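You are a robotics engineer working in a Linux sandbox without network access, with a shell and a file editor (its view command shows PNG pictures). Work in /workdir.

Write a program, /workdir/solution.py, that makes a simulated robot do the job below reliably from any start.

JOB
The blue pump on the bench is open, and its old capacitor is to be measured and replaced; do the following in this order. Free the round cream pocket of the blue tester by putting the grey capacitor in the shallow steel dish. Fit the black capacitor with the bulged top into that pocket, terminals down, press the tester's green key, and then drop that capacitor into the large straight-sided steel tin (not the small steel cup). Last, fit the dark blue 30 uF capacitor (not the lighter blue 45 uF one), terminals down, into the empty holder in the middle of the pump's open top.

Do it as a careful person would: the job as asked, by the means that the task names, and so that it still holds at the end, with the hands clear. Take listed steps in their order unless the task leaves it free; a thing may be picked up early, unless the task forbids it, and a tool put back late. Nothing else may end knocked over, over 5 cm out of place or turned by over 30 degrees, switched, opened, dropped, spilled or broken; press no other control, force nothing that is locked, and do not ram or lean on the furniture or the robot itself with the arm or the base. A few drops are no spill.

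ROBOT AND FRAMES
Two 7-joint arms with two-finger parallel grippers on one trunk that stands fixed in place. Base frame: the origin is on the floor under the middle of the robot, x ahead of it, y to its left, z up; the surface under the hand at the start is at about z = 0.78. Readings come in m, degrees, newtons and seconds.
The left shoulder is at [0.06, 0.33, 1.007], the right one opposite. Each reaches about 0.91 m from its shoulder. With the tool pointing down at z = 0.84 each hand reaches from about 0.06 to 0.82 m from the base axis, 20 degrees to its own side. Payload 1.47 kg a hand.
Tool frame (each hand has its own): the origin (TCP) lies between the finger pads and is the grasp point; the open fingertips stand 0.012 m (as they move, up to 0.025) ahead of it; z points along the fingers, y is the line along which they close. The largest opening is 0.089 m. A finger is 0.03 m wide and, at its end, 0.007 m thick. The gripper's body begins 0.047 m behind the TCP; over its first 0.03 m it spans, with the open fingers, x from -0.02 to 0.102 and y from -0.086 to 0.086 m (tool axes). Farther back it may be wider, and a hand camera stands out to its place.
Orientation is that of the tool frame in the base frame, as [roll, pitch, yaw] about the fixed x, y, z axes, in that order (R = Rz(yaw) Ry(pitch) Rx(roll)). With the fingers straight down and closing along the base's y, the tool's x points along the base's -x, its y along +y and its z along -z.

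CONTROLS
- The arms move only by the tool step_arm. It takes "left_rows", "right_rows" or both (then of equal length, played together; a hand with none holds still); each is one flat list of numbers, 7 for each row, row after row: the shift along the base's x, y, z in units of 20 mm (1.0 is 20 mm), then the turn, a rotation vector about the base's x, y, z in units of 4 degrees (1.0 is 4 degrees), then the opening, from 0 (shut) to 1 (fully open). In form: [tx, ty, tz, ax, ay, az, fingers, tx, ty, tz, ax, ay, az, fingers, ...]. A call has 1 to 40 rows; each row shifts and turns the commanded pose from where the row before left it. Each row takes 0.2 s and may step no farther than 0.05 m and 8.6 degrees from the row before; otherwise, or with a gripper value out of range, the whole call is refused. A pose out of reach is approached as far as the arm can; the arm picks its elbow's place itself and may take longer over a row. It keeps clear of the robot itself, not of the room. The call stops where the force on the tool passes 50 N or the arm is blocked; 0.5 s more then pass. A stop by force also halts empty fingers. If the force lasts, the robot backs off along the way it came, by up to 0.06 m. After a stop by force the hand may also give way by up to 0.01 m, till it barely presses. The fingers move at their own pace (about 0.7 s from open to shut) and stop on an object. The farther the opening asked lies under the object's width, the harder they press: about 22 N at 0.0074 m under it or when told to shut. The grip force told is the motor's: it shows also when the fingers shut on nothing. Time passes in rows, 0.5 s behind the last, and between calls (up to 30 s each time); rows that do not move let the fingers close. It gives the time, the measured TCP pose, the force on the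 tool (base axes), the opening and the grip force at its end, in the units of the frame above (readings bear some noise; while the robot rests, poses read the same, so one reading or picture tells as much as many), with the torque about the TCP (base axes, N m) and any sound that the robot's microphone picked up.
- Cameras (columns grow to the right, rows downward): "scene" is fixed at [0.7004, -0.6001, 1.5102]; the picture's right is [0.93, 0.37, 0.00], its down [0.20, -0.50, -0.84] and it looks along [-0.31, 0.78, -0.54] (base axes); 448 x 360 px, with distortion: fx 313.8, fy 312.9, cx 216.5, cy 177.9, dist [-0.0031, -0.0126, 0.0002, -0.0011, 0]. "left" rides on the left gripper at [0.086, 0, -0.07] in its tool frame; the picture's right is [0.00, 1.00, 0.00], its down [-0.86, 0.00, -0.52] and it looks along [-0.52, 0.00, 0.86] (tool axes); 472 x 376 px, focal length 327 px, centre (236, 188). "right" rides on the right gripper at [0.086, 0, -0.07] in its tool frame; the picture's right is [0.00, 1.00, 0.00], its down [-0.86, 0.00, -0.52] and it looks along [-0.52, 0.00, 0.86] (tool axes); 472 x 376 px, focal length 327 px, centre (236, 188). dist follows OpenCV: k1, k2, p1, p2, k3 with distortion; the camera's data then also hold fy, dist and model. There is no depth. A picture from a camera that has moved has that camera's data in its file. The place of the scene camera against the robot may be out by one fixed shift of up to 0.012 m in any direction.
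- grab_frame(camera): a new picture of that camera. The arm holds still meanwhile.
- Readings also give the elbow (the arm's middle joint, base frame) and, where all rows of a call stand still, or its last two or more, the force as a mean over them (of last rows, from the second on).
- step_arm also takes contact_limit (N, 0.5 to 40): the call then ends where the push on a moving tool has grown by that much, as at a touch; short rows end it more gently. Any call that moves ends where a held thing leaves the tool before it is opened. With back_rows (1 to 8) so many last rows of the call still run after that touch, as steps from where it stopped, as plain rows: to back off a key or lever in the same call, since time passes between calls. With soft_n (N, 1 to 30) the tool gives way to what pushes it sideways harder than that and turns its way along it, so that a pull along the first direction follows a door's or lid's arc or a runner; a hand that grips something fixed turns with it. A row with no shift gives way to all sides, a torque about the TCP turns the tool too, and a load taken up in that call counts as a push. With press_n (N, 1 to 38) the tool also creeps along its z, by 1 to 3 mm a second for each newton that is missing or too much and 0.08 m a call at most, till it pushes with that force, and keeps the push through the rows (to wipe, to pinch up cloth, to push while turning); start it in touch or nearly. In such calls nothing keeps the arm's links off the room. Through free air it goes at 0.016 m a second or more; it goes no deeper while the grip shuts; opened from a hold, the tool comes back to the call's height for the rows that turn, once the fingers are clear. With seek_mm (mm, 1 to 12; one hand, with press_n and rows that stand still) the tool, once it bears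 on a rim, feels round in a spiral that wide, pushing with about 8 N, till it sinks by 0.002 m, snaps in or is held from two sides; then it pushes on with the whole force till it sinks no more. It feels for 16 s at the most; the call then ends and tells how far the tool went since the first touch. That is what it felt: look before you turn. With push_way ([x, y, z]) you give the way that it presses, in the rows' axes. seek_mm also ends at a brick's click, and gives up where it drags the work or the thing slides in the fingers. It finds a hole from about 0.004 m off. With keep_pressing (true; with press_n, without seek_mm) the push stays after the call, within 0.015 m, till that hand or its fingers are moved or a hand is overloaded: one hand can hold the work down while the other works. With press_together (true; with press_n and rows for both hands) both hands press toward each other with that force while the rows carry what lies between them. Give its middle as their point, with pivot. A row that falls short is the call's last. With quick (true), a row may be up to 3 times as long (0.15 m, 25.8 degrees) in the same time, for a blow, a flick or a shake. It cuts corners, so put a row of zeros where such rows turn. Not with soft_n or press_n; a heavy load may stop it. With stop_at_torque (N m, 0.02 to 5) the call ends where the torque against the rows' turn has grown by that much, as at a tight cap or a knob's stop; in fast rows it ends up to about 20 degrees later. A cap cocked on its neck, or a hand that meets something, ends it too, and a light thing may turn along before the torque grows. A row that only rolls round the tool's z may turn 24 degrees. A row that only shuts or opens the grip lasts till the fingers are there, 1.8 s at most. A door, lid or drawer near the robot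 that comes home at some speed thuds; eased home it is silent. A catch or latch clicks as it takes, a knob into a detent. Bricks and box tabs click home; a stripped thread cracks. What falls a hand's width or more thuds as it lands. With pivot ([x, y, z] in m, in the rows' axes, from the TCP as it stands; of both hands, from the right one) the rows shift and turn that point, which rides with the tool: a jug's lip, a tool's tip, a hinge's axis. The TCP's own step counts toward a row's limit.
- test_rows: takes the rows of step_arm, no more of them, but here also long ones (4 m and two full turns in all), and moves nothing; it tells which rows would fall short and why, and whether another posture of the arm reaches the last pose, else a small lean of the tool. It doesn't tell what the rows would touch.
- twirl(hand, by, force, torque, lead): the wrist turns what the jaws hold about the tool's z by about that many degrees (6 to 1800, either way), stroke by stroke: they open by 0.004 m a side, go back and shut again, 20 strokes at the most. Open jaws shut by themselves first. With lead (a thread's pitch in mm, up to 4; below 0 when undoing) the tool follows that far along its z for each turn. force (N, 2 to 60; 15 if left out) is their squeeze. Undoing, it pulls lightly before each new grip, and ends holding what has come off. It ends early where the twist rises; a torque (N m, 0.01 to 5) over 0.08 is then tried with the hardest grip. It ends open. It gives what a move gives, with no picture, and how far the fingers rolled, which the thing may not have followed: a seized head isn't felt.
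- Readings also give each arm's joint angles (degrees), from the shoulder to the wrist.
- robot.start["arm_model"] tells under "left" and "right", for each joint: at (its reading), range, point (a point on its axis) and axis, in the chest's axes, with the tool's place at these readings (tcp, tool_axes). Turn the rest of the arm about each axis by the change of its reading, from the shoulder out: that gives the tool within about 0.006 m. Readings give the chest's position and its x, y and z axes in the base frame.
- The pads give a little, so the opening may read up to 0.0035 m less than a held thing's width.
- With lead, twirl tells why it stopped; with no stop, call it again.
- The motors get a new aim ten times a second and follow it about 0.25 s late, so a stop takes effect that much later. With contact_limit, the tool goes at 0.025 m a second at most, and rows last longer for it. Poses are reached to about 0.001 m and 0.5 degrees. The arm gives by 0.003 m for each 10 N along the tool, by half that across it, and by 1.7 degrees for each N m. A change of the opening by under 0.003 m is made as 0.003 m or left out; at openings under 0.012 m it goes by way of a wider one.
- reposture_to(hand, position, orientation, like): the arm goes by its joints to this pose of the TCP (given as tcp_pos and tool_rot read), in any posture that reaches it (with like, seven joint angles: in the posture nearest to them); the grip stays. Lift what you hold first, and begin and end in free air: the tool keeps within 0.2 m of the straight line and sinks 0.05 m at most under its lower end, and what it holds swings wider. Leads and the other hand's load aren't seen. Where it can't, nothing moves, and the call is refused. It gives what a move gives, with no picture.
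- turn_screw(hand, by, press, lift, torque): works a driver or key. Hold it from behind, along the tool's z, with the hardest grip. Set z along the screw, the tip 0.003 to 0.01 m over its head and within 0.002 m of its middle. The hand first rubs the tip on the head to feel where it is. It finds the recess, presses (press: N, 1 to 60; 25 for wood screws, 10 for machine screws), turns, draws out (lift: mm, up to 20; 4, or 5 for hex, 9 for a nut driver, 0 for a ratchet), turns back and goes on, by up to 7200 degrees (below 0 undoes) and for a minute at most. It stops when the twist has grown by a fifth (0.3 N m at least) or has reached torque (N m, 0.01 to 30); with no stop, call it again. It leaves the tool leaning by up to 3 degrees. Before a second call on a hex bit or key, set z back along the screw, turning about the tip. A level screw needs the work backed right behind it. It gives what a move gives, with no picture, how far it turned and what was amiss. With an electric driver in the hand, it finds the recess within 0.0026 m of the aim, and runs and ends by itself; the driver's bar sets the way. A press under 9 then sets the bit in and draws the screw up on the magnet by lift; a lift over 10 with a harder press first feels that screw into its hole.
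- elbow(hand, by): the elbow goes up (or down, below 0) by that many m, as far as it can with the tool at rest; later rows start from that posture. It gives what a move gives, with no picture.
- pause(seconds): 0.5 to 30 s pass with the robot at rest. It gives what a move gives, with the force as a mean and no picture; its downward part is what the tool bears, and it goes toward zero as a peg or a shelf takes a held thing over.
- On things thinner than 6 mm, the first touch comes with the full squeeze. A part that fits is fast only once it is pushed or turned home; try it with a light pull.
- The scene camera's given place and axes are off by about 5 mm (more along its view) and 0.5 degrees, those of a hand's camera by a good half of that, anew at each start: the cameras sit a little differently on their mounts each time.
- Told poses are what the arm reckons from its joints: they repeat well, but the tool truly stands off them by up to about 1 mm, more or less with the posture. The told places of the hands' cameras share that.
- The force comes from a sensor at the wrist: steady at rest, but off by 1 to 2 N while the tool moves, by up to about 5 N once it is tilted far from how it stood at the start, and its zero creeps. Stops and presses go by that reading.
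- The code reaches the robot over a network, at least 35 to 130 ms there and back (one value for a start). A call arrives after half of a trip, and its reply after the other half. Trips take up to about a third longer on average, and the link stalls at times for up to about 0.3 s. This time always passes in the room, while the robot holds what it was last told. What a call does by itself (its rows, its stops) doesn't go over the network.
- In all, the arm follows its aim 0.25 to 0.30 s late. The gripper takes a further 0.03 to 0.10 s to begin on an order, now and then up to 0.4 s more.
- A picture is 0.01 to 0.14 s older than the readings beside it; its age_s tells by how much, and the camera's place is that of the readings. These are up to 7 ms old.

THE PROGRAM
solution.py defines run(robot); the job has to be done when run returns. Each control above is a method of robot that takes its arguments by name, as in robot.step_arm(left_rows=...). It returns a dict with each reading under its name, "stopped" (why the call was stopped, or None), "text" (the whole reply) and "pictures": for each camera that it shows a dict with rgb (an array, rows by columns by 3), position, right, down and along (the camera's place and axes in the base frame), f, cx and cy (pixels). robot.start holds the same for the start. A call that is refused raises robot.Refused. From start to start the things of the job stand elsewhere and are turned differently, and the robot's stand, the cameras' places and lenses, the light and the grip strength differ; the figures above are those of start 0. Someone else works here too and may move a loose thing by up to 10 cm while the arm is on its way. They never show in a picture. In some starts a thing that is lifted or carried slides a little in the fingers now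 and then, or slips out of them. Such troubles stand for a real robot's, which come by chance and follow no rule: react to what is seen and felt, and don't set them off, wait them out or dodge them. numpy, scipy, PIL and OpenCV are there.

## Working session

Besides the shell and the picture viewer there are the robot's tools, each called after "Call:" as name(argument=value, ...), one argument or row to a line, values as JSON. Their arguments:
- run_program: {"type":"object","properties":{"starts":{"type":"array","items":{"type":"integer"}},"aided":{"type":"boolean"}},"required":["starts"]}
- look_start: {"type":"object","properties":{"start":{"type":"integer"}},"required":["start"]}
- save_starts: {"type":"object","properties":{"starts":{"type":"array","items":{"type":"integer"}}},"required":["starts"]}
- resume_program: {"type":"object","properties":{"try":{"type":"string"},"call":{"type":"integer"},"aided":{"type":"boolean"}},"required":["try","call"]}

Start 0 reads:
time_s: 0.0
left_tcp_pos: [0.3389, 0.1958, 1.27]
left_tool_rot: [-180.0, 0.0, -180.0]
left_wrist_force: [0.0, 0.0, 0.0]
left_torque: [0.0, 0.0, 0.0]
left_opening: 0.0887
left_grip_force: 0.0
left_joint angles: [51.1, -19.8, -16.5, 83.4, -6.2, 115.6, -147.1]
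left_elbow: [0.039, 0.38, 1.3001]
right_tcp_pos: [0.3151, -0.0593, 1.2402]
right_tool_rot: [179.9, 0.1, 180.0]
right_wrist_force: [0.0, 0.0, 0.0]
right_torque: [0.0, 0.0, 0.0]
right_opening: 0.0887
right_grip_force: 0.1
right_joint angles: [41.7, -11.1, 4.1, 82.5, 0.8, 108.4, -134.1]
right_elbow: [0.0539, -0.3299, 1.305]
chest position: [-0.0001, -0.0001, 1.0071]
chest axes: [[1.0, -0.0002, 0.0], [0.0002, 1.0, 0.0], [0.0, 0.0, 1.0]]
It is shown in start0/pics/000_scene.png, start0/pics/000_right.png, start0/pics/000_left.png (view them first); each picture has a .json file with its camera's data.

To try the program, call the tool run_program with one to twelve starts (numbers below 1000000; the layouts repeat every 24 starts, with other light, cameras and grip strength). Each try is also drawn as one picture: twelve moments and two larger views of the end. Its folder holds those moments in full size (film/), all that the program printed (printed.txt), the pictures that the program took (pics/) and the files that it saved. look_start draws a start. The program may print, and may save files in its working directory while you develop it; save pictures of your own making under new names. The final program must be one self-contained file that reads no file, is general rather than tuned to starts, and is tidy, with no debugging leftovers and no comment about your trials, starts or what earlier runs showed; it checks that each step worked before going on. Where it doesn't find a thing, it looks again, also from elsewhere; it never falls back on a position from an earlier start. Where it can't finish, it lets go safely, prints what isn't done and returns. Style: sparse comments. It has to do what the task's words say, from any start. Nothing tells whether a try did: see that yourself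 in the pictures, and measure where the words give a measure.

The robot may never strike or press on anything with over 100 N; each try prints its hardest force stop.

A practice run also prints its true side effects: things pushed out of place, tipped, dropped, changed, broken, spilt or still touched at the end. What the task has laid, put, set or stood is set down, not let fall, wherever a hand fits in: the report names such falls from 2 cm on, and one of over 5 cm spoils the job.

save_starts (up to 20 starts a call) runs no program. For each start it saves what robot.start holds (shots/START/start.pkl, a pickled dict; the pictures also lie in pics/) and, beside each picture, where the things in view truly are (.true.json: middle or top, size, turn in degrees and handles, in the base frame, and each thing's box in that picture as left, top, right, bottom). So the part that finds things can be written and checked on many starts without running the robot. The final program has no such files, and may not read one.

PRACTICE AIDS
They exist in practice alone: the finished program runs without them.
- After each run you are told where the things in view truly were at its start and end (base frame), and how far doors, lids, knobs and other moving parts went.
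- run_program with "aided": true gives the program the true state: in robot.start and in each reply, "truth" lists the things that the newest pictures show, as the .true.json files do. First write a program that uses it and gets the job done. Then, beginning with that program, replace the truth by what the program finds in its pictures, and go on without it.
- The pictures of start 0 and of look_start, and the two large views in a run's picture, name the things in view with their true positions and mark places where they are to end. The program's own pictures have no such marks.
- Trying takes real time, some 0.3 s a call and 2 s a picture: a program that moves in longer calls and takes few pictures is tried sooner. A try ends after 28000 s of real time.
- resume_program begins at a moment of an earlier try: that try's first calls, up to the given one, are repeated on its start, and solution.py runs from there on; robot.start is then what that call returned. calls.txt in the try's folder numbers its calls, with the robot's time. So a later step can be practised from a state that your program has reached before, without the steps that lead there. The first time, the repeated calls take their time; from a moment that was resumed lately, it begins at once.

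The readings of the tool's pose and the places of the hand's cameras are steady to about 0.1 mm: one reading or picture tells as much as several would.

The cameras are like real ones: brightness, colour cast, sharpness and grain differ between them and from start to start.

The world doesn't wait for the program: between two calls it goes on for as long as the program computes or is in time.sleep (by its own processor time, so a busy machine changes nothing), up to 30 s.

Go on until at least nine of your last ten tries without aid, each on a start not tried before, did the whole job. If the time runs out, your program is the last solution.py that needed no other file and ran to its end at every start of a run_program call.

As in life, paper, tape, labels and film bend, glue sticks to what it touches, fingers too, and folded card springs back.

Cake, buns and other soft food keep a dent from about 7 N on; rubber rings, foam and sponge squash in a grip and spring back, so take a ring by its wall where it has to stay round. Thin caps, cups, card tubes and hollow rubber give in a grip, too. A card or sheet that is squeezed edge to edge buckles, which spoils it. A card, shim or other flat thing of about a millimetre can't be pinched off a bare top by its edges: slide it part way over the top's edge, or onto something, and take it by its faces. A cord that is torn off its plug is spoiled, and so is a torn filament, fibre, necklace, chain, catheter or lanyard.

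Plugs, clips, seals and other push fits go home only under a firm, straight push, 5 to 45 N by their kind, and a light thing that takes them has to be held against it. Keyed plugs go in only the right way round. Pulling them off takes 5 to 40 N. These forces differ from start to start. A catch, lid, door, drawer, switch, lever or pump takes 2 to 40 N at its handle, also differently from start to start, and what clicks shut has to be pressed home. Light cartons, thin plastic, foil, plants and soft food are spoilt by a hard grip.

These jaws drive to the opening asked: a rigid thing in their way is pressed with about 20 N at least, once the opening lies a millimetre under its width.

```bash
cd /workdir; ls -laR . | head -50; cat start0/pics/*.json; nproc; free -g; python3 -c "import sys, numpy, scipy, cv2; print(sys.version, numpy.__version__, scipy.__version__, cv2.__version__)"
```

```text
.:
total 16
drwxr-xr-x  4 agent agent 4096 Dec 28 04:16 .
drwxr-xr-x 22 root  root  4096 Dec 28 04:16 ..
drwxr-xr-x  2 agent agent 4096 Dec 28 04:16 pics
drwxr-xr-x  3 agent agent 4096 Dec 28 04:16 start0

./pics:
total 8
drwxr-xr-x 2 agent agent 4096 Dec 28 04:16 .
drwxr-xr-x 4 agent agent 4096 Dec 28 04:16 ..

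./start0:
total 12
drwxr-xr-x 3 agent agent 4096 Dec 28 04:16 .
drwxr-xr-x 4 agent agent 4096 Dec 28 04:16 ..
drwxr-xr-x 2 agent agent 4096 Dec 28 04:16 pics

./start0/pics:
total 868
drwxr-xr-x 2 agent agent   4096 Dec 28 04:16 .
drwxr-xr-x 3 agent agent   4096 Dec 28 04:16 ..
-rw-r--r-- 1 agent agent    194 Jan  1  1970 000_left.json
-rw-r--r-- 1 agent agent 297834 Jan  1  1970 000_left.png
-rw-r--r-- 1 agent agent    190 Jan  1  1970 000_right.json
-rw-r--r-- 1 agent agent 294102 Jan  1  1970 000_right.png
-rw-r--r-- 1 agent agent    277 Jan  1  1970 000_scene.json
-rw-r--r-- 1 agent agent 272358 Jan  1  1970 000_scene.png
{"position": [0.2523, 0.1959, 1.3406], "right": [-0.0021, 1.0, 0.0021], "down": [0.8562, 0.0007, 0.5167], "along": [0.5167, 0.0029, -0.8562], "f": 327.1, "cx": 236.0, "cy": 188.0, "age_s": 0.04}{"position": [0.228, -0.0591, 1.3095], "right": [-0.0015, 1.0, 0.0027], "down": [0.8554, -0.0, 0.518], "along": [0.518, 0.003, -0.8554], "f": 327.1, "cx": 236.0, "cy": 188.0, "age_s": 0.027}{"position": [0.7004, -0.6001, 1.5102], "right": [0.9288, 0.3706, 0.0], "down": [0.2009, -0.5034, -0.8404], "along": [-0.3115, 0.7806, -0.542], "f": 313.8, "cx": 216.5, "cy": 177.9, "fy": 312.9, "dist": [-0.0031, -0.0126, 0.0002, -0.0011, 0], "model": "radial", "age_s": 0.019}2
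               total        used        free      shared  buff/cache   available
Mem:               3           0           3           0           0           3
Swap:              0           0           0
3.13.15 (main, Aug  5 2026, 12:25:43) [GCC 15.3.0] 2.3.5 1.16.1 4.12.0
```

View /workdir/start0/pics/000_scene.png

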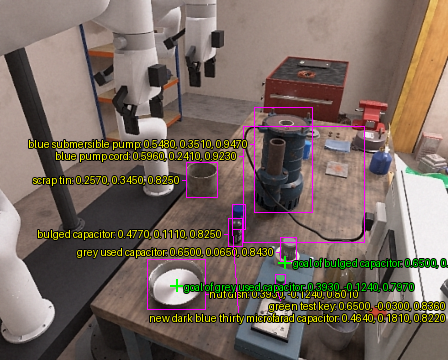

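View /workdir/start0/pics/000_right.png

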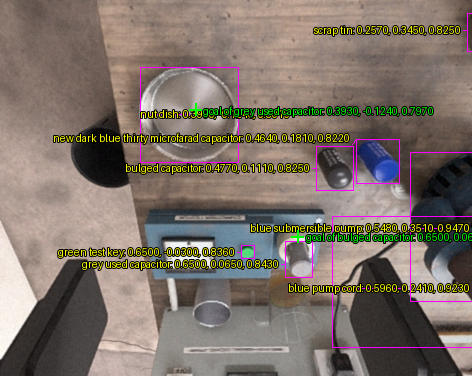

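View /workdir/start0/pics/000_left.png

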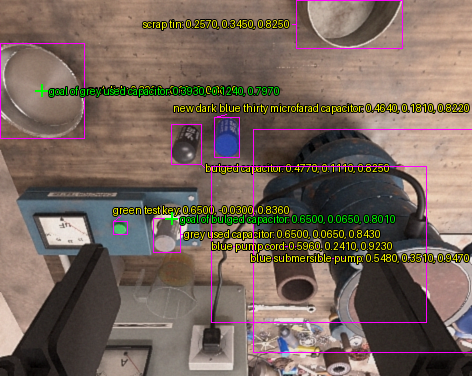

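Call:
save_starts(
  starts=[0,1,2,3,4,5,6,7,8,9,10,11],
)

```text
shots/0: start.pkl, pics/000_scene.true.json, pics/000_right.true.json, pics/000_left.true.json
shots/1: start.pkl, pics/000_scene.true.json, pics/000_right.true.json, pics/000_left.true.json
shots/2: start.pkl, pics/000_scene.true.json, pics/000_right.true.json, pics/000_left.true.json
shots/3: start.pkl, pics/000_scene.true.json, pics/000_right.true.json, pics/000_left.true.json
shots/4: start.pkl, pics/000_scene.true.json, pics/000_right.true.json, pics/000_left.true.json
shots/5: start.pkl, pics/000_scene.true.json, pics/000_right.true.json, pics/000_left.true.json
shots/6: start.pkl, pics/000_scene.true.json, pics/000_right.true.json, pics/000_left.true.json
shots/7: start.pkl, pics/000_scene.true.json, pics/000_right.true.json, pics/000_left.true.json
shots/8: start.pkl, pics/000_scene.true.json, pics/000_right.true.json, pics/000_left.true.json
shots/9: start.pkl, pics/000_scene.true.json, pics/000_right.true.json, pics/000_left.true.json
shots/10: start.pkl, pics/000_scene.true.json, pics/000_right.true.json, pics/000_left.true.json
shots/11: start.pkl, pics/000_scene.true.json, pics/000_right.true.json, pics/000_left.true.json
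```

```bash
cd /workdir; ls -R shots/0; for c in scene right left; do cat shots/0/pics/000_$c.true.json; echo; done; python3 -c "
import pickle
s=pickle.load(open('shots/0/start.pkl','rb'))
for k,v in s.items():
    if k=='pictures':
        for c,p in v.items(): print(c,{a:(b if a!='rgb' else b.shape) for a,b in p.items()})
    else: print(k,repr(v))
"
```

```text
shots/0:
pics
start.pkl

shots/0/pics:
000_left.json
000_left.png
000_left.true.json
000_right.json
000_right.png
000_right.true.json
000_scene.json
000_scene.png
000_scene.true.json
{"time_s": 0.0, "things": [{"name": "grey used capacitor", "centre": [0.65, 0.065, 0.843], "size": [0.04, 0.04, 0.085], "yaw": -90.0, "tilt": 0, "foot_top_z": [0.801, 0.886], "box": [280, 237, 296, 261]}, {"name": "nut dish", "centre": [0.393, -0.124, 0.801], "size": [0.15, 0.146, 0.042], "yaw": -157.0, "tilt": 0, "foot_top_z": [0.78, 0.822], "box": [147, 259, 205, 309]}, {"name": "bulged capacitor", "centre": [0.477, 0.111, 0.825], "size": [0.041, 0.041, 0.09], "yaw": -15.0, "tilt": 0, "foot_top_z": [0.78, 0.87], "box": [228, 218, 242, 246]}, {"name": "pocket of the capacitor tester", "top": [0.65, 0.065, 0.801], "size": [0.045, 0.045], "yaw": -90.0}, {"name": "green test key", "centre": [0.65, -0.03, 0.836], "handles": [[0.65, -0.03, 0.842]], "moves": "slides", "axis": [0.0, 0.0, -1.0], "now": -0.0, "shut_open": [0.0, 0.004], "box": [275, 274, 285, 284]}, {"name": "scrap tin", "centre": [0.257, 0.345, 0.825], "size": [0.12, 0.12, 0.09], "yaw": 114.0, "tilt": 0, "foot_top_z": [0.78, 0.87], "box": [186, 162, 217, 197]}, {"name": "new dark blue thirty microfarad capacitor", "centre": [0.464, 0.181, 0.822], "size": [0.04, 0.04, 0.085], "yaw": 154.0, "tilt": 0, "foot_top_z": [0.78, 0.865], "box": [232, 204, 245, 229]}, {"name": "blue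 pump cord", "centre": [0.596, 0.241, 0.923], "corners": [[0.834, 0.15, 0.92], [0.437, 0.389, 1.06], [0.419, 0.364, 1.029], [0.834, 0.15, 0.91]], "top_z": 1.063, "box": [243, 126, 364, 242]}, {"name": "blue submersible pump", "centre": [0.548, 0.351, 0.947], "size": [0.258, 0.184, 0.335], "yaw": -90.0, "tilt": 0, "foot_top_z": [0.78, 1.115], "box": [254, 107, 312, 212]}]}
{"time_s": 0.0, "things": [{"name": "grey used capacitor", "centre": [0.65, 0.065, 0.843], "size": [0.04, 0.04, 0.085], "yaw": -90.0, "tilt": 0, "foot_top_z": [0.801, 0.886], "box": [285, 241, 312, 277]}, {"name": "nut dish", "centre": [0.393, -0.124, 0.801], "size": [0.15, 0.146, 0.042], "yaw": -157.0, "tilt": 0, "foot_top_z": [0.78, 0.822], "box": [140, 67, 238, 162]}, {"name": "bulged capacitor", "centre": [0.477, 0.111, 0.825], "size": [0.041, 0.041, 0.09], "yaw": -15.0, "tilt": 0, "foot_top_z": [0.78, 0.87], "box": [316, 146, 353, 190]}, {"name": "pocket of the capacitor tester", "top": [0.65, 0.065, 0.801], "size": [0.045, 0.045], "yaw": -90.0}, {"name": "green test key", "centre": [0.65, -0.03, 0.836], "handles": [[0.65, -0.03, 0.842]], "moves": "slides", "axis": [0.0, 0.0, -1.0], "now": -0.0, "shut_open": [0.0, 0.004], "box": [241, 245, 254, 258]}, {"name": "scrap tin", "centre": [0.257, 0.345, 0.825], "size": [0.12, 0.12, 0.09], "yaw": 114.0, "tilt": 0, "foot_top_z": [0.78, 0.87], "box": [467, 13, 472, 51]}, {"name": "new dark blue thirty microfarad capacitor", "centre": [0.464, 0.181, 0.822], "size": [0.04, 0.04, 0.085], "yaw": 154.0, "tilt": 0, "foot_top_z": [0.78, 0.865], "box": [356, 139, 399, 183]}, {"name": "blue pump cord", "centre": [0.596, 0.241, 0.923], "corners": [[0.834, 0.15, 0.92], [0.437, 0.389, 1.06], [0.419, 0.364, 1.029], [0.834, 0.15, 0.91]], "top_z": 1.063, "box": [332, 216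, 472, 347]}, {"name": "blue submersible pump", "centre": [0.548, 0.351, 0.947], "size": [0.258, 0.184, 0.335], "yaw": -90.0, "tilt": 0, "foot_top_z": [0.78, 1.115], "box": [410, 152, 472, 301]}]}
{"time_s": 0.0, "things": [{"name": "grey used capacitor", "centre": [0.65, 0.065, 0.843], "size": [0.04, 0.04, 0.085], "yaw": -90.0, "tilt": 0, "foot_top_z": [0.801, 0.886], "box": [153, 218, 180, 252]}, {"name": "nut dish", "centre": [0.393, -0.124, 0.801], "size": [0.15, 0.146, 0.042], "yaw": -157.0, "tilt": 0, "foot_top_z": [0.78, 0.822], "box": [0, 43, 84, 138]}, {"name": "bulged capacitor", "centre": [0.477, 0.111, 0.825], "size": [0.041, 0.041, 0.09], "yaw": -15.0, "tilt": 0, "foot_top_z": [0.78, 0.87], "box": [171, 124, 201, 164]}, {"name": "pocket of the capacitor tester", "top": [0.65, 0.065, 0.801], "size": [0.045, 0.045], "yaw": -90.0}, {"name": "green test key", "centre": [0.65, -0.03, 0.836], "handles": [[0.65, -0.03, 0.842]], "moves": "slides", "axis": [0.0, 0.0, -1.0], "now": -0.0, "shut_open": [0.0, 0.004], "box": [113, 221, 127, 234]}, {"name": "scrap tin", "centre": [0.257, 0.345, 0.825], "size": [0.12, 0.12, 0.09], "yaw": 114.0, "tilt": 0, "foot_top_z": [0.78, 0.87], "box": [296, 0, 402, 48]}, {"name": "new dark blue thirty microfarad capacitor", "centre": [0.464, 0.181, 0.822], "size": [0.04, 0.04, 0.085], "yaw": 154.0, "tilt": 0, "foot_top_z": [0.78, 0.865], "box": [214, 117, 239, 157]}, {"name": "blue pump cord", "centre": [0.596, 0.241, 0.923], "corners": [[0.834, 0.15, 0.92], [0.437, 0.389, 1.06], [0.419, 0.364, 1.029], [0.834, 0.15, 0.91]], "top_z": 1.063, "box": [211, 166, 426, 322]}, {"name": "blue submersible pump", "centre": [0.548, 0.351, 0.947], "size": [0.258, 0.184, 0.335], "yaw": -90.0, "tilt": 0, "foot_top_z": [0.78, 1.115], "box": [253, 129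, 472, 352]}]}
stopped None
text 'time_s: 0.0\nleft_tcp_pos: [0.3389, 0.1958, 1.27]\nleft_tool_rot: [-180.0, 0.0, -180.0]\nleft_wrist_force: [0.0, 0.0, 0.0]\nleft_torque: [0.0, 0.0, 0.0]\nleft_opening: 0.0887\nleft_grip_force: 0.0\nleft_joint angles: [51.1, -19.8, -16.5, 83.4, -6.2, 115.6, -147.1]\nleft_elbow: [0.039, 0.38, 1.3001]\nright_tcp_pos: [0.3151, -0.0593, 1.2402]\nright_tool_rot: [179.9, 0.1, 180.0]\nright_wrist_force: [0.0, 0.0, 0.0]\nright_torque: [0.0, 0.0, 0.0]\nright_opening: 0.0887\nright_grip_force: 0.1\nright_joint angles: [41.7, -11.1, 4.1, 82.5, 0.8, 108.4, -134.1]\nright_elbow: [0.0539, -0.3299, 1.305]\nchest position: [-0.0001, -0.0001, 1.0071]\nchest axes: [[1.0, -0.0002, 0.0], [0.0002, 1.0, 0.0], [0.0, 0.0, 1.0]]'
time_s 0.0
left_tcp_pos [0.3389, 0.1958, 1.27]
left_tool_rot [-180.0, 0.0, -180.0]
left_wrist_force [0.0, 0.0, 0.0]
left_torque [0.0, 0.0, 0.0]
left_opening 0.0887
left_grip_force 0.0
left_joint angles [51.1, -19.8, -16.5, 83.4, -6.2, 115.6, -147.1]
left_elbow [0.039, 0.38, 1.3001]
right_tcp_pos [0.3151, -0.0593, 1.2402]
right_tool_rot [179.9, 0.1, 180.0]
right_wrist_force [0.0, 0.0, 0.0]
right_torque [0.0, 0.0, 0.0]
right_opening 0.0887
right_grip_force 0.1
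right_joint angles [41.7, -11.1, 4.1, 82.5, 0.8, 108.4, -134.1]
right_elbow [0.0539, -0.3299, 1.305]
chest position [-0.0001, -0.0001, 1.0071]
chest axes [[1.0, -0.0002, 0.0], [0.0002, 1.0, 0.0], [0.0, 0.0, 1.0]]
scene {'position': array([ 0.7004, -0.6001,  1.5102]), 'right': array([0.9288, 0.3706, 0.    ]), 'down': array([ 0.2009, -0.5034, -0.8404]), 'along': array([-0.3115,  0.7806, -0.542 ]), 'f': 313.8, 'cx': 216.5, 'cy': 177.9, 'fy': 312.9, 'dist': array([-0.0031, -0.0126,  0.0002, -0.0011,  0.    ]), 'model': 'radial', 'age_s': 0.019, 'rgb': (360, 448, 3)}
right {'position': array([ 0.228 , -0.0591,  1.3095]), 'right': array([-0.0015,  1.    ,  0.0027]), 'down': array([ 0.8554, -0.    ,  0.518 ]), 'along': array([ 0.518 ,  0.003 , -0.8554]), 'f': 327.1, 'cx': 236.0, 'cy': 188.0, 'age_s': 0.027, 'rgb': (376, 472, 3)}
left {'position': array([0.2523, 0.1959, 1.3406]), 'right': array([-0.0021,  1.    ,  0.0021]), 'down': array([8.562e-01, 7.000e-04, 5.167e-01]), 'along': array([ 0.5167,  0.0029, -0.8562]), 'f': 327.1, 'cx': 236.0, 'cy': 188.0, 'age_s': 0.04, 'rgb': (376, 472, 3)}
arm_model {'left': {'at': [51.12, -19.82, -16.52, 83.4, -6.16, 115.56, -147.11], 'range': [[-175.0, 175.0], [-116.0, 118.0], [-175.0, 175.0], [-3.0, 181.0], [-175.0, 175.0], [-95.0, 178.0], [-175.0, 175.0]], 'point': [[0.06, 0.33, 0.0], [0.06, 0.33, 0.0], [-0.0024, 0.4073, 0.2756], [0.039, 0.3798, 0.2927], [0.2752, 0.2371, 0.5099], [0.2752, 0.2371, 0.5099], [0.339, 0.1959, 0.4128]], 'axis': [[0.0, 0.0, -1.0], [0.7784, 0.6278, 0.0], [0.2128, -0.2639, -0.9408], [0.5783, 0.8101, -0.0964], [-0.7579, 0.4897, -0.431], [0.5426, 0.84, 0.0004], [0.0002, -0.0005, 1.0]], 'slides': [False, False, False, False, False, False, False], 'tcp': [0.339, 0.196, 0.263], 'tool_axes': [[-1.0, -0.0005, 0.0002], [-0.0005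, 1.0, 0.0005], [-0.0002, 0.0005, -1.0]]}, 'right': {'at': [41.66, -11.06, 4.05, 82.49, 0.81, 108.43, -134.1], 'range': [[-175.0, 175.0], [-116.0, 118.0], [-175.0, 175.0], [-3.0, 181.0], [-175.0, 175.0], [-95.0, 178.0], [-175.0, 175.0]], 'point': [[0.06, -0.33, 0.0], [0.06, -0.33, 0.0], [0.018, -0.3674, 0.2876], [0.0539, -0.3304, 0.2976], [0.262, -0.1142, 0.48], [0.262, -0.1142, 0.48], [0.315, -0.0595, 0.3831]], 'axis': [[0.0, 0.0, 1.0], [-0.6647, 0.7471, 0.0], [-0.1433, -0.1275, 0.9814], [-0.7149, 0.6991, -0.0136], [0.6598, 0.6809, 0.3179], [-0.7181, 0.696, -0.0001], [0.0014, 0.0013, -1.0]], 'slides': [False, False, False, False, False, False, False], 'tcp': [0.3152, -0.0593, 0.2333], 'tool_axes': [[-1.0, 0.0001, -0.0014], [0.0001, 1.0, 0.0013], [0.0014, 0.0013, -1.0]]}}
```

Call:
save_starts(
  starts=[12,13,14,15,16,17,18,19,20,21,22,23],
)

```text
shots/12: start.pkl, pics/000_scene.true.json, pics/000_right.true.json, pics/000_left.true.json
shots/13: start.pkl, pics/000_scene.true.json, pics/000_right.true.json, pics/000_left.true.json
shots/14: start.pkl, pics/000_scene.true.json, pics/000_right.true.json, pics/000_left.true.json
shots/15: start.pkl, pics/000_scene.true.json, pics/000_right.true.json, pics/000_left.true.json
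shots/16: start.pkl, pics/000_scene.true.json, pics/000_right.true.json, pics/000_left.true.json
shots/17: start.pkl, pics/000_scene.true.json, pics/000_right.true.json, pics/000_left.true.json
shots/18: start.pkl, pics/000_scene.true.json, pics/000_right.true.json, pics/000_left.true.json
shots/19: start.pkl, pics/000_scene.true.json, pics/000_right.true.json, pics/000_left.true.json
shots/20: start.pkl, pics/000_scene.true.json, pics/000_right.true.json, pics/000_left.true.json
shots/21: start.pkl, pics/000_scene.true.json, pics/000_right.true.json, pics/000_left.true.json
shots/22: start.pkl, pics/000_scene.true.json, pics/000_right.true.json, pics/000_left.true.json
shots/23: start.pkl, pics/000_scene.true.json, pics/000_right.true.json, pics/000_left.true.json
```

```bash
cd /workdir; mkdir -p tools v; cat > tools/mont.py <<'E'
import sys, pickle, numpy as np, cv2
def mont(ims, cols, out, scale=1):
    h=max(i.shape[0] for i in ims); w=max(i.shape[1] for i in ims)
    rows=(len(ims)+cols-1)//cols
    M=np.zeros((rows*h,cols*w,3),np.uint8)
    for k,i in enumerate(ims):
        r,c=divmod(k,cols); M[r*h:r*h+i.shape[0],c*w:c*w+i.shape[1]]=i
    if scale!=1: M=cv2.resize(M,None,fx=scale,fy=scale,interpolation=cv2.INTER_CUBIC)
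    cv2.imwrite(out,M[:,:,::-1])
if __name__=='__main__':
    ims=[]
    for s in sys.argv[2:]:
        st=pickle.load(open(f'shots/{s}/start.pkl','rb'))
        for c in ['scene','right','left']:
            i=st['pictures'][c]['rgb'].copy(); cv2.putText(i,f'{s} {c}',(5,15),0,0.5,(255,255,0),1); ims.append(i)
    mont(ims,3,sys.argv[1])
E
python3 tools/mont.py v/m0.png 0 1 2 3; python3 tools/mont.py v/m1.png 4 5 6 7;  python3 tools/mont.py v/m2.png 8 9 10 11
python3 - <<'E'
import json,pickle
for s in range(24):
    T={}
    for c in ['scene','right','left']:
        for t in json.load(open(f'shots/{s}/pics/000_{c}.true.json'))['things']: T[t['name']]=t
    st=pickle.load(open(f'shots/{s}/start.pkl','rb'))
    print('==',s,st['left_tcp_pos'],st['right_tcp_pos'],st['left_tool_rot'],st['right_tool_rot'],st['pictures']['scene']['position'])
    for n,t in sorted(T.items()): print('   ',n,t.get('centre',t.get('top')),t.get('size'),t.get('yaw'),t.get('foot_top_z'))
E
```

```text
== 0 [0.3389, 0.1958, 1.27] [0.3151, -0.0593, 1.2402] [-180.0, 0.0, -180.0] [179.9, 0.1, 180.0] [ 0.7004 -0.6001  1.5102]
    blue pump cord [0.596, 0.241, 0.923] None None None
    blue submersible pump [0.548, 0.351, 0.947] [0.258, 0.184, 0.335] -90.0 [0.78, 1.115]
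    bulged capacitor [0.477, 0.111, 0.825] [0.041, 0.041, 0.09] -15.0 [0.78, 0.87]
    green test key [0.65, -0.03, 0.836] None None None
    grey used capacitor [0.65, 0.065, 0.843] [0.04, 0.04, 0.085] -90.0 [0.801, 0.886]
    new dark blue thirty microfarad capacitor [0.464, 0.181, 0.822] [0.04, 0.04, 0.085] 154.0 [0.78, 0.865]
    nut dish [0.393, -0.124, 0.801] [0.15, 0.146, 0.042] -157.0 [0.78, 0.822]
    pocket of the capacitor tester [0.65, 0.065, 0.801] [0.045, 0.045] -90.0 None
    scrap tin [0.257, 0.345, 0.825] [0.12, 0.12, 0.09] 114.0 [0.78, 0.87]
== 1 [0.3148, 0.0576, 1.2397] [0.3324, -0.2062, 1.2673] [180.0, 0.0, -180.0] [179.9, -0.1, -180.0] [ 1.0006 -0.1695  1.6703]
    blue pump cord [0.596, 0.041, 0.923] None None None
    blue submersible pump [0.548, 0.151, 0.947] [0.258, 0.184, 0.335] -90.0 [0.78, 1.115]
    bulged capacitor [0.475, -0.119, 0.825] [0.041, 0.041, 0.09] 122.0 [0.78, 0.87]
    green test key [0.65, -0.23, 0.836] None None None
    grey used capacitor [0.65, -0.135, 0.843] [0.04, 0.04, 0.085] -90.0 [0.801, 0.886]
    new dark blue thirty microfarad capacitor [0.424, -0.029, 0.822] [0.04, 0.04, 0.085] -119.0 [0.78, 0.865]
    nut dish [0.323, -0.287, 0.801] [0.15, 0.146, 0.042] 3.0 [0.78, 0.822]
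    pocket of the capacitor tester [0.65, -0.135, 0.801] [0.045, 0.045] -90.0 None
    scrap tin [0.293, 0.092, 0.825] [0.12, 0.12, 0.09] 159.0 [0.78, 0.87]
== 2 [0.3068, 0.3475, 1.266] [0.462, -0.0218, 1.2397] [-179.9, -0.1, -179.9] [180.0, 0.0, -180.0] [0.6291 0.784  1.7855]
    blue pump capacitor holder [0.7, 0.54, 1.049] [0.044, 0.044] -90.0 None
    bulged capacitor [0.501, 0.179, 0.825] [0.041, 0.041, 0.09] 90.0 [0.78, 0.87]
    green test key [0.8, 0.12, 0.836] None None None
    grey used capacitor [0.8, 0.215, 0.843] [0.04, 0.04, 0.085] -90.0 [0.801, 0.886]
    new dark blue thirty microfarad capacitor [0.571, 0.372, 0.822] [0.04, 0.04, 0.085] 90.0 [0.78, 0.865]
    nut dish [0.501, 0.011, 0.801] [0.15, 0.146, 0.042] -99.0 [0.78, 0.822]
    pocket of the capacitor tester [0.8, 0.215, 0.801] [0.045, 0.045] -90.0 None
    scrap tin [0.437, 0.508, 0.825] [0.12, 0.12, 0.09] -55.0 [0.78, 0.87]
== 3 [0.2738, 0.2792, 1.2397] [0.3205, 0.013, 1.2399] [180.0, -0.1, -180.0] [180.0, 0.0, 179.9] [0.3258 0.9204 1.7476]
    bulged capacitor [0.564, 0.222, 0.825] [0.041, 0.041, 0.09] -35.0 [0.78, 0.87]
    green test key [0.7, 0.12, 0.836] None None None
    grey used capacitor [0.7, 0.215, 0.843] [0.04, 0.04, 0.085] -90.0 [0.801, 0.886]
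    new dark blue thirty microfarad capacitor [0.417, 0.389, 0.822] [0.04, 0.04, 0.085] -77.0 [0.78, 0.865]
    nut dish [0.565, 0.045, 0.801] [0.15, 0.146, 0.042] -99.0 [0.78, 0.822]
    pocket of the capacitor tester [0.7, 0.215, 0.801] [0.045, 0.045] -90.0 None
    scrap tin [0.322, 0.533, 0.825] [0.12, 0.12, 0.09] -108.0 [0.78, 0.87]
== 4 [0.3646, 0.1423, 1.2396] [0.3524, -0.171, 1.2399] [-180.0, 0.0, 180.0] [180.0, 0.0, -180.0] [1.1188 0.4018 1.6716]
    bulged capacitor [0.633, -0.024, 0.825] [0.041, 0.041, 0.09] 35.0 [0.78, 0.87]
    green test key [0.85, -0.13, 0.836] None None None
    grey used capacitor [0.85, -0.035, 0.843] [0.04, 0.04, 0.085] -90.0 [0.801, 0.886]
    new dark blue thirty microfarad capacitor [0.524, 0.125, 0.822] [0.04, 0.04, 0.085] 65.0 [0.78, 0.865]
    nut dish [0.524, -0.199, 0.801] [0.15, 0.146, 0.042] 116.0 [0.78, 0.822]
    pocket of the capacitor tester [0.85, -0.035, 0.801] [0.045, 0.045] -90.0 None
    scrap tin [0.464, 0.341, 0.825] [0.12, 0.12, 0.09] 167.0 [0.78, 0.87]
== 5 [0.3727, 0.1201, 1.2397] [0.2737, -0.1661, 1.3019] [180.0, 0.0, -180.0] [-179.9, 0.0, -179.9] [0.5173 0.3927 1.8013]
    blue pump capacitor holder [0.55, 0.19, 1.049] [0.044, 0.044] -90.0 None
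    blue pump cord [0.596, 0.041, 0.923] None None None
    blue submersible pump [0.548, 0.151, 0.947] [0.258, 0.184, 0.335] -90.0 [0.78, 1.115]
    bulged capacitor [0.431, -0.185, 0.825] [0.041, 0.041, 0.09] -177.0 [0.78, 0.87]
    green test key [0.65, -0.23, 0.836] None None None
    grey used capacitor [0.65, -0.135, 0.843] [0.04, 0.04, 0.085] -90.0 [0.801, 0.886]
    new dark blue thirty microfarad capacitor [0.397, 0.028, 0.822] [0.04, 0.04, 0.085] -109.0 [0.78, 0.865]
    nut dish [0.416, -0.336, 0.801] [0.15, 0.146, 0.042] -87.0 [0.78, 0.822]
    pocket of the capacitor tester [0.65, -0.135, 0.801] [0.045, 0.045] -90.0 None
    scrap tin [0.346, 0.15, 0.825] [0.12, 0.12, 0.09] -52.0 [0.78, 0.87]
== 6 [0.2706, 0.1719, 1.2398] [0.4613, -0.0331, 1.2386] [180.0, 0.0, 180.0] [-179.9, -0.1, 180.0] [0.4898 0.6858 1.8506]
    blue pump capacitor holder [0.6, 0.44, 1.049] [0.044, 0.044] -90.0 None
    bulged capacitor [0.487, 0.036, 0.825] [0.041, 0.041, 0.09] 174.0 [0.78, 0.87]
    green test key [0.7, 0.02, 0.836] None None None
    grey used capacitor [0.7, 0.115, 0.843] [0.04, 0.04, 0.085] -90.0 [0.801, 0.886]
    new dark blue thirty microfarad capacitor [0.432, 0.171, 0.822] [0.04, 0.04, 0.085] 71.0 [0.78, 0.865]
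    nut dish [0.527, -0.114, 0.801] [0.15, 0.146, 0.042] 121.0 [0.78, 0.822]
    pocket of the capacitor tester [0.7, 0.115, 0.801] [0.045, 0.045] -90.0 None
    scrap tin [0.374, 0.434, 0.825] [0.12, 0.12, 0.09] -127.0 [0.78, 0.87]
== 7 [0.301, 0.2512, 1.3017] [0.3196, -0.0099, 1.2403] [-179.9, 0.0, 180.0] [179.8, 0.0, -179.9] [ 0.8369 -0.1637  1.8121]
    bulged capacitor [0.438, 0.156, 0.825] [0.041, 0.041, 0.09] 10.0 [0.78, 0.87]
    green test key [0.75, 0.07, 0.836] None None None
    grey used capacitor [0.75, 0.165, 0.843] [0.04, 0.04, 0.085] -90.0 [0.801, 0.886]
    new dark blue thirty microfarad capacitor [0.478, 0.312, 0.822] [0.04, 0.04, 0.085] 28.0 [0.78, 0.865]
    nut dish [0.517, -0.028, 0.801] [0.15, 0.146, 0.042] -162.0 [0.78, 0.822]
    pocket of the capacitor tester [0.75, 0.165, 0.801] [0.045, 0.045] -90.0 None
    scrap tin [0.374, 0.528, 0.825] [0.12, 0.12, 0.09] -76.0 [0.78, 0.87]
== 8 [0.2041, 0.2469, 1.3375] [0.3191, 0.0269, 1.2394] [180.0, 0.0, -180.0] [-180.0, 0.0, 180.0] [0.7643 0.8317 1.7549]
    blue pump capacitor holder [0.6, 0.54, 1.049] [0.044, 0.044] -90.0 None
    bulged capacitor [0.5, 0.246, 0.825] [0.041, 0.041, 0.09] 36.0 [0.78, 0.87]
    green test key [0.7, 0.12, 0.836] None None None
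    grey used capacitor [0.7, 0.215, 0.843] [0.04, 0.04, 0.085] -90.0 [0.801, 0.886]
    new dark blue thirty microfarad capacitor [0.418, 0.359, 0.822] [0.04, 0.04, 0.085] -171.0 [0.78, 0.865]
    nut dish [0.561, 0.084, 0.801] [0.15, 0.146, 0.042] 4.0 [0.78, 0.822]
    pocket of the capacitor tester [0.7, 0.215, 0.801] [0.045, 0.045] -90.0 None
    scrap tin [0.307, 0.562, 0.825] [0.12, 0.12, 0.09] -108.0 [0.78, 0.87]
== 9 [0.2878, 0.1408, 1.2912] [0.2986, -0.1159, 1.3075] [-180.0, 0.0, 180.0] [180.0, 0.0, -180.0] [0.0996 0.697  1.6759]
    bulged capacitor [0.514, -0.045, 0.825] [0.041, 0.041, 0.09] 153.0 [0.78, 0.87]
    green test key [0.65, -0.13, 0.836] None None None
    grey used capacitor [0.65, -0.035, 0.843] [0.04, 0.04, 0.085] -90.0 [0.801, 0.886]
    new dark blue thirty microfarad capacitor [0.486, 0.064, 0.822] [0.04, 0.04, 0.085] 35.0 [0.78, 0.865]
    nut dish [0.514, -0.19, 0.801] [0.15, 0.146, 0.042] 89.0 [0.78, 0.822]
    pocket of the capacitor tester [0.65, -0.035, 0.801] [0.045, 0.045] -90.0 None
    scrap tin [0.347, 0.326, 0.825] [0.12, 0.12, 0.09] -168.0 [0.78, 0.87]
== 10 [0.3416, 0.1915, 1.2397] [0.3482, -0.1788, 1.2399] [179.9, 0.0, -180.0] [-180.0, 0.0, 179.9] [0.839  0.3695 1.7334]
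    blue pump capacitor holder [0.55, 0.29, 1.049] [0.044, 0.044] -90.0 None
    blue pump cord [0.597, 0.14, 0.921] None None None
    blue submersible pump [0.548, 0.251, 0.947] [0.258, 0.184, 0.335] -90.0 [0.78, 1.115]
    bulged capacitor [0.431, 0.006, 0.825] [0.041, 0.041, 0.09] -63.0 [0.78, 0.87]
    green test key [0.65, -0.13, 0.836] None None None
    grey used capacitor [0.65, -0.035, 0.843] [0.04, 0.04, 0.085] -90.0 [0.801, 0.886]
    new dark blue thirty microfarad capacitor [0.334, 0.041, 0.822] [0.04, 0.04, 0.085] 2.0 [0.78, 0.865]
    nut dish [0.414, -0.185, 0.801] [0.15, 0.146, 0.042] 101.0 [0.78, 0.822]
    pocket of the capacitor tester [0.65, -0.035, 0.801] [0.045, 0.045] -90.0 None
    scrap tin [0.316, 0.2, 0.825] [0.12, 0.12, 0.09] 19.0 [0.78, 0.87]
== 11 [0.4604, 0.0473, 1.2398] [0.2666, -0.2869, 1.2398] [-180.0, 0.0, 180.0] [180.0, 0.0, 180.0] [0.8111 0.2037 1.8234]
    blue pump capacitor holder [0.6, 0.04, 1.049] [0.044, 0.044] -90.0 None
    blue pump cord [0.646, -0.109, 0.923] None None None
    blue submersible pump [0.598, 0.001, 0.947] [0.258, 0.184, 0.335] -90.0 [0.78, 1.115]
    bulged capacitor [0.454, -0.294, 0.825] [0.041, 0.041, 0.09] 5.0 [0.78, 0.87]
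    green test key [0.7, -0.38, 0.836] None None None
    grey used capacitor [0.7, -0.285, 0.843] [0.04, 0.04, 0.085] -90.0 [0.801, 0.886]
    new dark blue thirty microfarad capacitor [0.449, -0.122, 0.822] [0.04, 0.04, 0.085] 75.0 [0.78, 0.865]
    nut dish [0.513, -0.43, 0.801] [0.15, 0.146, 0.042] 0.0 [0.78, 0.822]
    pocket of the capacitor tester [0.7, -0.285, 0.801] [0.045, 0.045] -90.0 None
    scrap tin [0.401, 0.099, 0.825] [0.12, 0.12, 0.09] 40.0 [0.78, 0.87]
== 12 [0.3721, 0.1223, 1.2397] [0.3481, -0.1804, 1.2396] [180.0, 0.0, 180.0] [180.0, 0.0, 180.0] [0.9722 0.2034 1.7623]
    blue pump capacitor holder [0.6, 0.24, 1.049] [0.044, 0.044] -90.0 None
    blue pump cord [0.646, 0.091, 0.923] None None None
    blue submersible pump [0.598, 0.201, 0.947] [0.258, 0.184, 0.335] -90.0 [0.78, 1.115]
    bulged capacitor [0.495, -0.017, 0.825] [0.041, 0.041, 0.09] -126.0 [0.78, 0.87]
    green test key [0.7, -0.18, 0.836] None None None
    grey used capacitor [0.7, -0.085, 0.843] [0.04, 0.04, 0.085] -90.0 [0.801, 0.886]
    new dark blue thirty microfarad capacitor [0.395, 0.004, 0.822] [0.04, 0.04, 0.085] 1.0 [0.78, 0.865]
    nut dish [0.564, -0.266, 0.801] [0.15, 0.146, 0.042] 76.0 [0.78, 0.822]
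    pocket of the capacitor tester [0.7, -0.085, 0.801] [0.045, 0.045] -90.0 None
    scrap tin [0.356, 0.154, 0.825] [0.12, 0.12, 0.09] 144.0 [0.78, 0.87]
== 13 [0.3163, -0.0525, 1.24] [0.2708, -0.375, 1.2683] [180.0, 0.0, 180.0] [180.0, 0.0, 180.0] [ 1.1545 -0.4984  1.6746]
    bulged capacitor [0.448, -0.504, 0.825] [0.041, 0.041, 0.09] 11.0 [0.78, 0.87]
    green test key [0.75, -0.53, 0.836] None None None
    grey used capacitor [0.75, -0.435, 0.843] [0.04, 0.04, 0.085] -90.0 [0.801, 0.886]
    new dark blue thirty microfarad capacitor [0.555, -0.333, 0.822] [0.04, 0.04, 0.085] -96.0 [0.78, 0.865]
    nut dish [0.539, -0.625, 0.801] [0.15, 0.146, 0.042] -83.0 [0.78, 0.822]
    pocket of the capacitor tester [0.75, -0.435, 0.801] [0.045, 0.045] -90.0 None
    scrap tin [0.369, -0.214, 0.825] [0.12, 0.12, 0.09] 64.0 [0.78, 0.87]
== 14 [0.3647, 0.1429, 1.2397] [0.3378, -0.1977, 1.2397] [180.0, 0.0, -180.0] [-180.0, 0.0, 180.0] [0.4958 0.5701 1.7815]
    blue pump capacitor holder [0.55, 0.29, 1.049] [0.044, 0.044] -90.0 None
    blue pump cord [0.598, 0.139, 0.921] None None None
    blue submersible pump [0.548, 0.251, 0.947] [0.258, 0.184, 0.335] -90.0 [0.78, 1.115]
    bulged capacitor [0.516, -0.106, 0.825] [0.041, 0.041, 0.09] 83.0 [0.78, 0.87]
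    green test key [0.65, -0.13, 0.836] None None None
    grey used capacitor [0.65, -0.035, 0.843] [0.04, 0.04, 0.085] -90.0 [0.801, 0.886]
    new dark blue thirty microfarad capacitor [0.368, 0.03, 0.822] [0.04, 0.04, 0.085] -116.0 [0.78, 0.865]
    nut dish [0.51, -0.229, 0.801] [0.15, 0.146, 0.042] 176.0 [0.78, 0.822]
    pocket of the capacitor tester [0.65, -0.035, 0.801] [0.045, 0.045] -90.0 None
    scrap tin [0.295, 0.17, 0.825] [0.12, 0.12, 0.09] -9.0 [0.78, 0.87]
== 15 [0.461, 0.0375, 1.2397] [0.2106, -0.241, 1.3356] [-180.0, 0.1, -180.0] [179.9, 0.0, -180.0] [0.9664 0.3223 2.1105]
    blue pump capacitor holder [0.6, 0.09, 1.049] [0.044, 0.044] -90.0 None
    blue pump cord [0.646, -0.059, 0.923] None None None
    blue submersible pump [0.598, 0.051, 0.947] [0.258, 0.184, 0.335] -90.0 [0.78, 1.115]
    bulged capacitor [0.579, -0.306, 0.825] [0.041, 0.041, 0.09] -77.0 [0.78, 0.87]
    green test key [0.7, -0.33, 0.836] None None None
    grey used capacitor [0.7, -0.235, 0.843] [0.04, 0.04, 0.085] -90.0 [0.801, 0.886]
    new dark blue thirty microfarad capacitor [0.478, -0.22, 0.822] [0.04, 0.04, 0.085] 62.0 [0.78, 0.865]
    nut dish [0.454, -0.471, 0.801] [0.15, 0.146, 0.042] 150.0 [0.78, 0.822]
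    pocket of the capacitor tester [0.7, -0.235, 0.801] [0.045, 0.045] -90.0 None
    scrap tin [0.379, 0.026, 0.825] [0.12, 0.12, 0.09] -144.0 [0.78, 0.87]
== 16 [0.318, -0.0354, 1.2402] [0.265, -0.2879, 1.2974] [-179.9, 0.0, 180.0] [180.0, 0.0, 180.0] [ 1.253  -0.0624  2.074 ]
    bulged capacitor [0.489, -0.619, 0.825] [0.041, 0.041, 0.09] 133.0 [0.78, 0.87]
    green test key [0.42, -0.7, 0.836] None None None
    grey used capacitor [0.515, -0.7, 0.843] [0.04, 0.04, 0.085] -180.0 [0.801, 0.886]
    new dark blue thirty microfarad capacitor [0.543, -0.382, 0.822] [0.04, 0.04, 0.085] -110.0 [0.78, 0.865]
    nut dish [0.344, -0.483, 0.801] [0.15, 0.146, 0.042] 59.0 [0.78, 0.822]
    pocket of the capacitor tester [0.515, -0.7, 0.801] [0.045, 0.045] -180.0 None
    scrap tin [0.743, -0.326, 0.825] [0.12, 0.12, 0.09] 87.0 [0.78, 0.87]
== 17 [0.3558, 0.1631, 1.2392] [0.3731, -0.1186, 1.2398] [179.9, -0.1, -180.0] [-180.0, 0.0, 179.9] [ 0.9697 -0.5211  1.5675]
    blue pump cord [0.646, 0.191, 0.923] None None None
    blue submersible pump [0.598, 0.301, 0.947] [0.258, 0.184, 0.335] -90.0 [0.78, 1.115]
    bulged capacitor [0.513, 0.076, 0.825] [0.041, 0.041, 0.09] -104.0 [0.78, 0.87]
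    green test key [0.7, -0.08, 0.836] None None None
    grey used capacitor [0.7, 0.015, 0.843] [0.04, 0.04, 0.085] -90.0 [0.801, 0.886]
    new dark blue thirty microfarad capacitor [0.376, 0.095, 0.822] [0.04, 0.04, 0.085] 158.0 [0.78, 0.865]
    nut dish [0.562, -0.18, 0.801] [0.15, 0.146, 0.042] 29.0 [0.78, 0.822]
    pocket of the capacitor tester [0.7, 0.015, 0.801] [0.045, 0.045] -90.0 None
    scrap tin [0.356, 0.328, 0.825] [0.12, 0.12, 0.09] -63.0 [0.78, 0.87]
== 18 [0.3745, 0.1143, 1.2395] [0.2944, -0.126, 1.2828] [-180.0, -0.1, -179.9] [180.0, 0.0, 180.0] [0.6634 0.4338 1.8271]
    blue pump capacitor holder [0.55, 0.29, 1.049] [0.044, 0.044] -90.0 None
    blue pump cord [0.598, 0.139, 0.921] None None None
    blue submersible pump [0.548, 0.251, 0.947] [0.258, 0.184, 0.335] -90.0 [0.78, 1.115]
    bulged capacitor [0.508, -0.029, 0.825] [0.041, 0.041, 0.09] 103.0 [0.78, 0.87]
    green test key [0.65, -0.13, 0.836] None None None
    grey used capacitor [0.65, -0.035, 0.843] [0.04, 0.04, 0.085] -90.0 [0.801, 0.886]
    new dark blue thirty microfarad capacitor [0.421, 0.025, 0.822] [0.04, 0.04, 0.085] 107.0 [0.78, 0.865]
    nut dish [0.499, -0.249, 0.801] [0.15, 0.146, 0.042] 69.0 [0.78, 0.822]
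    pocket of the capacitor tester [0.65, -0.035, 0.801] [0.045, 0.045] -90.0 None
    scrap tin [0.348, 0.181, 0.825] [0.12, 0.12, 0.09] -37.0 [0.78, 0.87]
== 19 [0.3774, 0.1059, 1.2398] [0.2529, -0.1961, 1.3304] [180.0, 0.0, 180.0] [180.0, 0.2, 179.9] [ 0.8662 -0.457   1.7959]
    blue pump cord [0.646, 0.041, 0.923] None None None
    blue submersible pump [0.598, 0.151, 0.947] [0.258, 0.184, 0.335] -90.0 [0.78, 1.115]
    bulged capacitor [0.537, -0.168, 0.825] [0.041, 0.041, 0.09] -125.0 [0.78, 0.87]
    green test key [0.7, -0.23, 0.836] None None None
    grey used capacitor [0.7, -0.135, 0.843] [0.04, 0.04, 0.085] -90.0 [0.801, 0.886]
    new dark blue thirty microfarad capacitor [0.395, -0.072, 0.822] [0.04, 0.04, 0.085] 97.0 [0.78, 0.865]
    nut dish [0.505, -0.353, 0.801] [0.15, 0.146, 0.042] -68.0 [0.78, 0.822]
    pocket of the capacitor tester [0.7, -0.135, 0.801] [0.045, 0.045] -90.0 None
    scrap tin [0.335, 0.099, 0.825] [0.12, 0.12, 0.09] 2.0 [0.78, 0.87]
== 20 [0.3204, -0.0128, 1.2397] [0.2612, -0.2917, 1.2916] [180.0, 0.0, 180.0] [180.0, 0.0, 180.0] [0.5153 0.3977 1.7597]
    blue pump capacitor holder [0.6, 0.04, 1.049] [0.044, 0.044] -90.0 None
    blue submersible pump [0.598, 0.001, 0.947] [0.258, 0.184, 0.335] -90.0 [0.78, 1.115]
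    bulged capacitor [0.578, -0.288, 0.825] [0.041, 0.041, 0.09] -31.0 [0.78, 0.87]
    green test key [0.7, -0.38, 0.836] None None None
    grey used capacitor [0.7, -0.285, 0.843] [0.04, 0.04, 0.085] -90.0 [0.801, 0.886]
    new dark blue thirty microfarad capacitor [0.456, -0.076, 0.822] [0.04, 0.04, 0.085] -101.0 [0.78, 0.865]
    nut dish [0.497, -0.44, 0.801] [0.15, 0.146, 0.042] 58.0 [0.78, 0.822]
    pocket of the capacitor tester [0.7, -0.285, 0.801] [0.045, 0.045] -90.0 None
    scrap tin [0.312, -0.039, 0.825] [0.12, 0.12, 0.09] -144.0 [0.78, 0.87]
== 21 [0.3176, -0.0429, 1.2399] [0.2641, -0.3801, 1.3002] [-179.9, 0.0, -179.9] [-180.0, 0.0, -180.0] [0.8744 0.3187 1.6177]
    bulged capacitor [0.484, -0.376, 0.825] [0.041, 0.041, 0.09] -63.0 [0.78, 0.87]
    green test key [0.651, -0.622, 0.836] None None None
    grey used capacitor [0.718, -0.555, 0.843] [0.04, 0.04, 0.085] -135.0 [0.801, 0.886]
    new dark blue thirty microfarad capacitor [0.531, -0.291, 0.822] [0.04, 0.04, 0.085] -80.0 [0.78, 0.865]
    nut dish [0.342, -0.474, 0.801] [0.15, 0.146, 0.042] 1.0 [0.78, 0.822]
    pocket of the capacitor tester [0.718, -0.555, 0.801] [0.045, 0.045] -135.0 None
    scrap tin [0.651, -0.113, 0.825] [0.12, 0.12, 0.09] -58.0 [0.78, 0.87]
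== 22 [0.3117, 0.237, 1.2398] [0.316, -0.0555, 1.2396] [180.0, 0.0, -180.0] [-179.9, 0.0, -180.0] [-0.0262  0.7931  2.0591]
    bulged capacitor [0.645, 0.136, 0.825] [0.041, 0.041, 0.09] 173.0 [0.78, 0.87]
    green test key [0.8, 0.12, 0.836] None None None
    grey used capacitor [0.8, 0.215, 0.843] [0.04, 0.04, 0.085] -90.0 [0.801, 0.886]
    new dark blue thirty microfarad capacitor [0.604, 0.282, 0.822] [0.04, 0.04, 0.085] -59.0 [0.78, 0.865]
    nut dish [0.634, -0.029, 0.801] [0.15, 0.146, 0.042] -27.0 [0.78, 0.822]
    pocket of the capacitor tester [0.8, 0.215, 0.801] [0.045, 0.045] -90.0 None
    scrap tin [0.497, 0.484, 0.825] [0.12, 0.12, 0.09] -105.0 [0.78, 0.87]
== 23 [0.2961, 0.1229, 1.3017] [0.2919, -0.1307, 1.2718] [-180.0, 0.0, -180.0] [-179.8, 0.1, -180.0] [0.1066 0.5971 1.6121]
    bulged capacitor [0.422, -0.037, 0.825] [0.041, 0.041, 0.09] -120.0 [0.78, 0.87]
    green test key [0.7, -0.18, 0.836] None None None
    grey used capacitor [0.7, -0.085, 0.843] [0.04, 0.04, 0.085] -90.0 [0.801, 0.886]
    new dark blue thirty microfarad capacitor [0.508, 0.031, 0.822] [0.04, 0.04, 0.085] -24.0 [0.78, 0.865]
    nut dish [0.493, -0.266, 0.801] [0.15, 0.146, 0.042] -159.0 [0.78, 0.822]
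    pocket of the capacitor tester [0.7, -0.085, 0.801] [0.045, 0.045] -90.0 None
    scrap tin [0.351, 0.163, 0.825] [0.12, 0.12, 0.09] 161.0 [0.78, 0.87]
```

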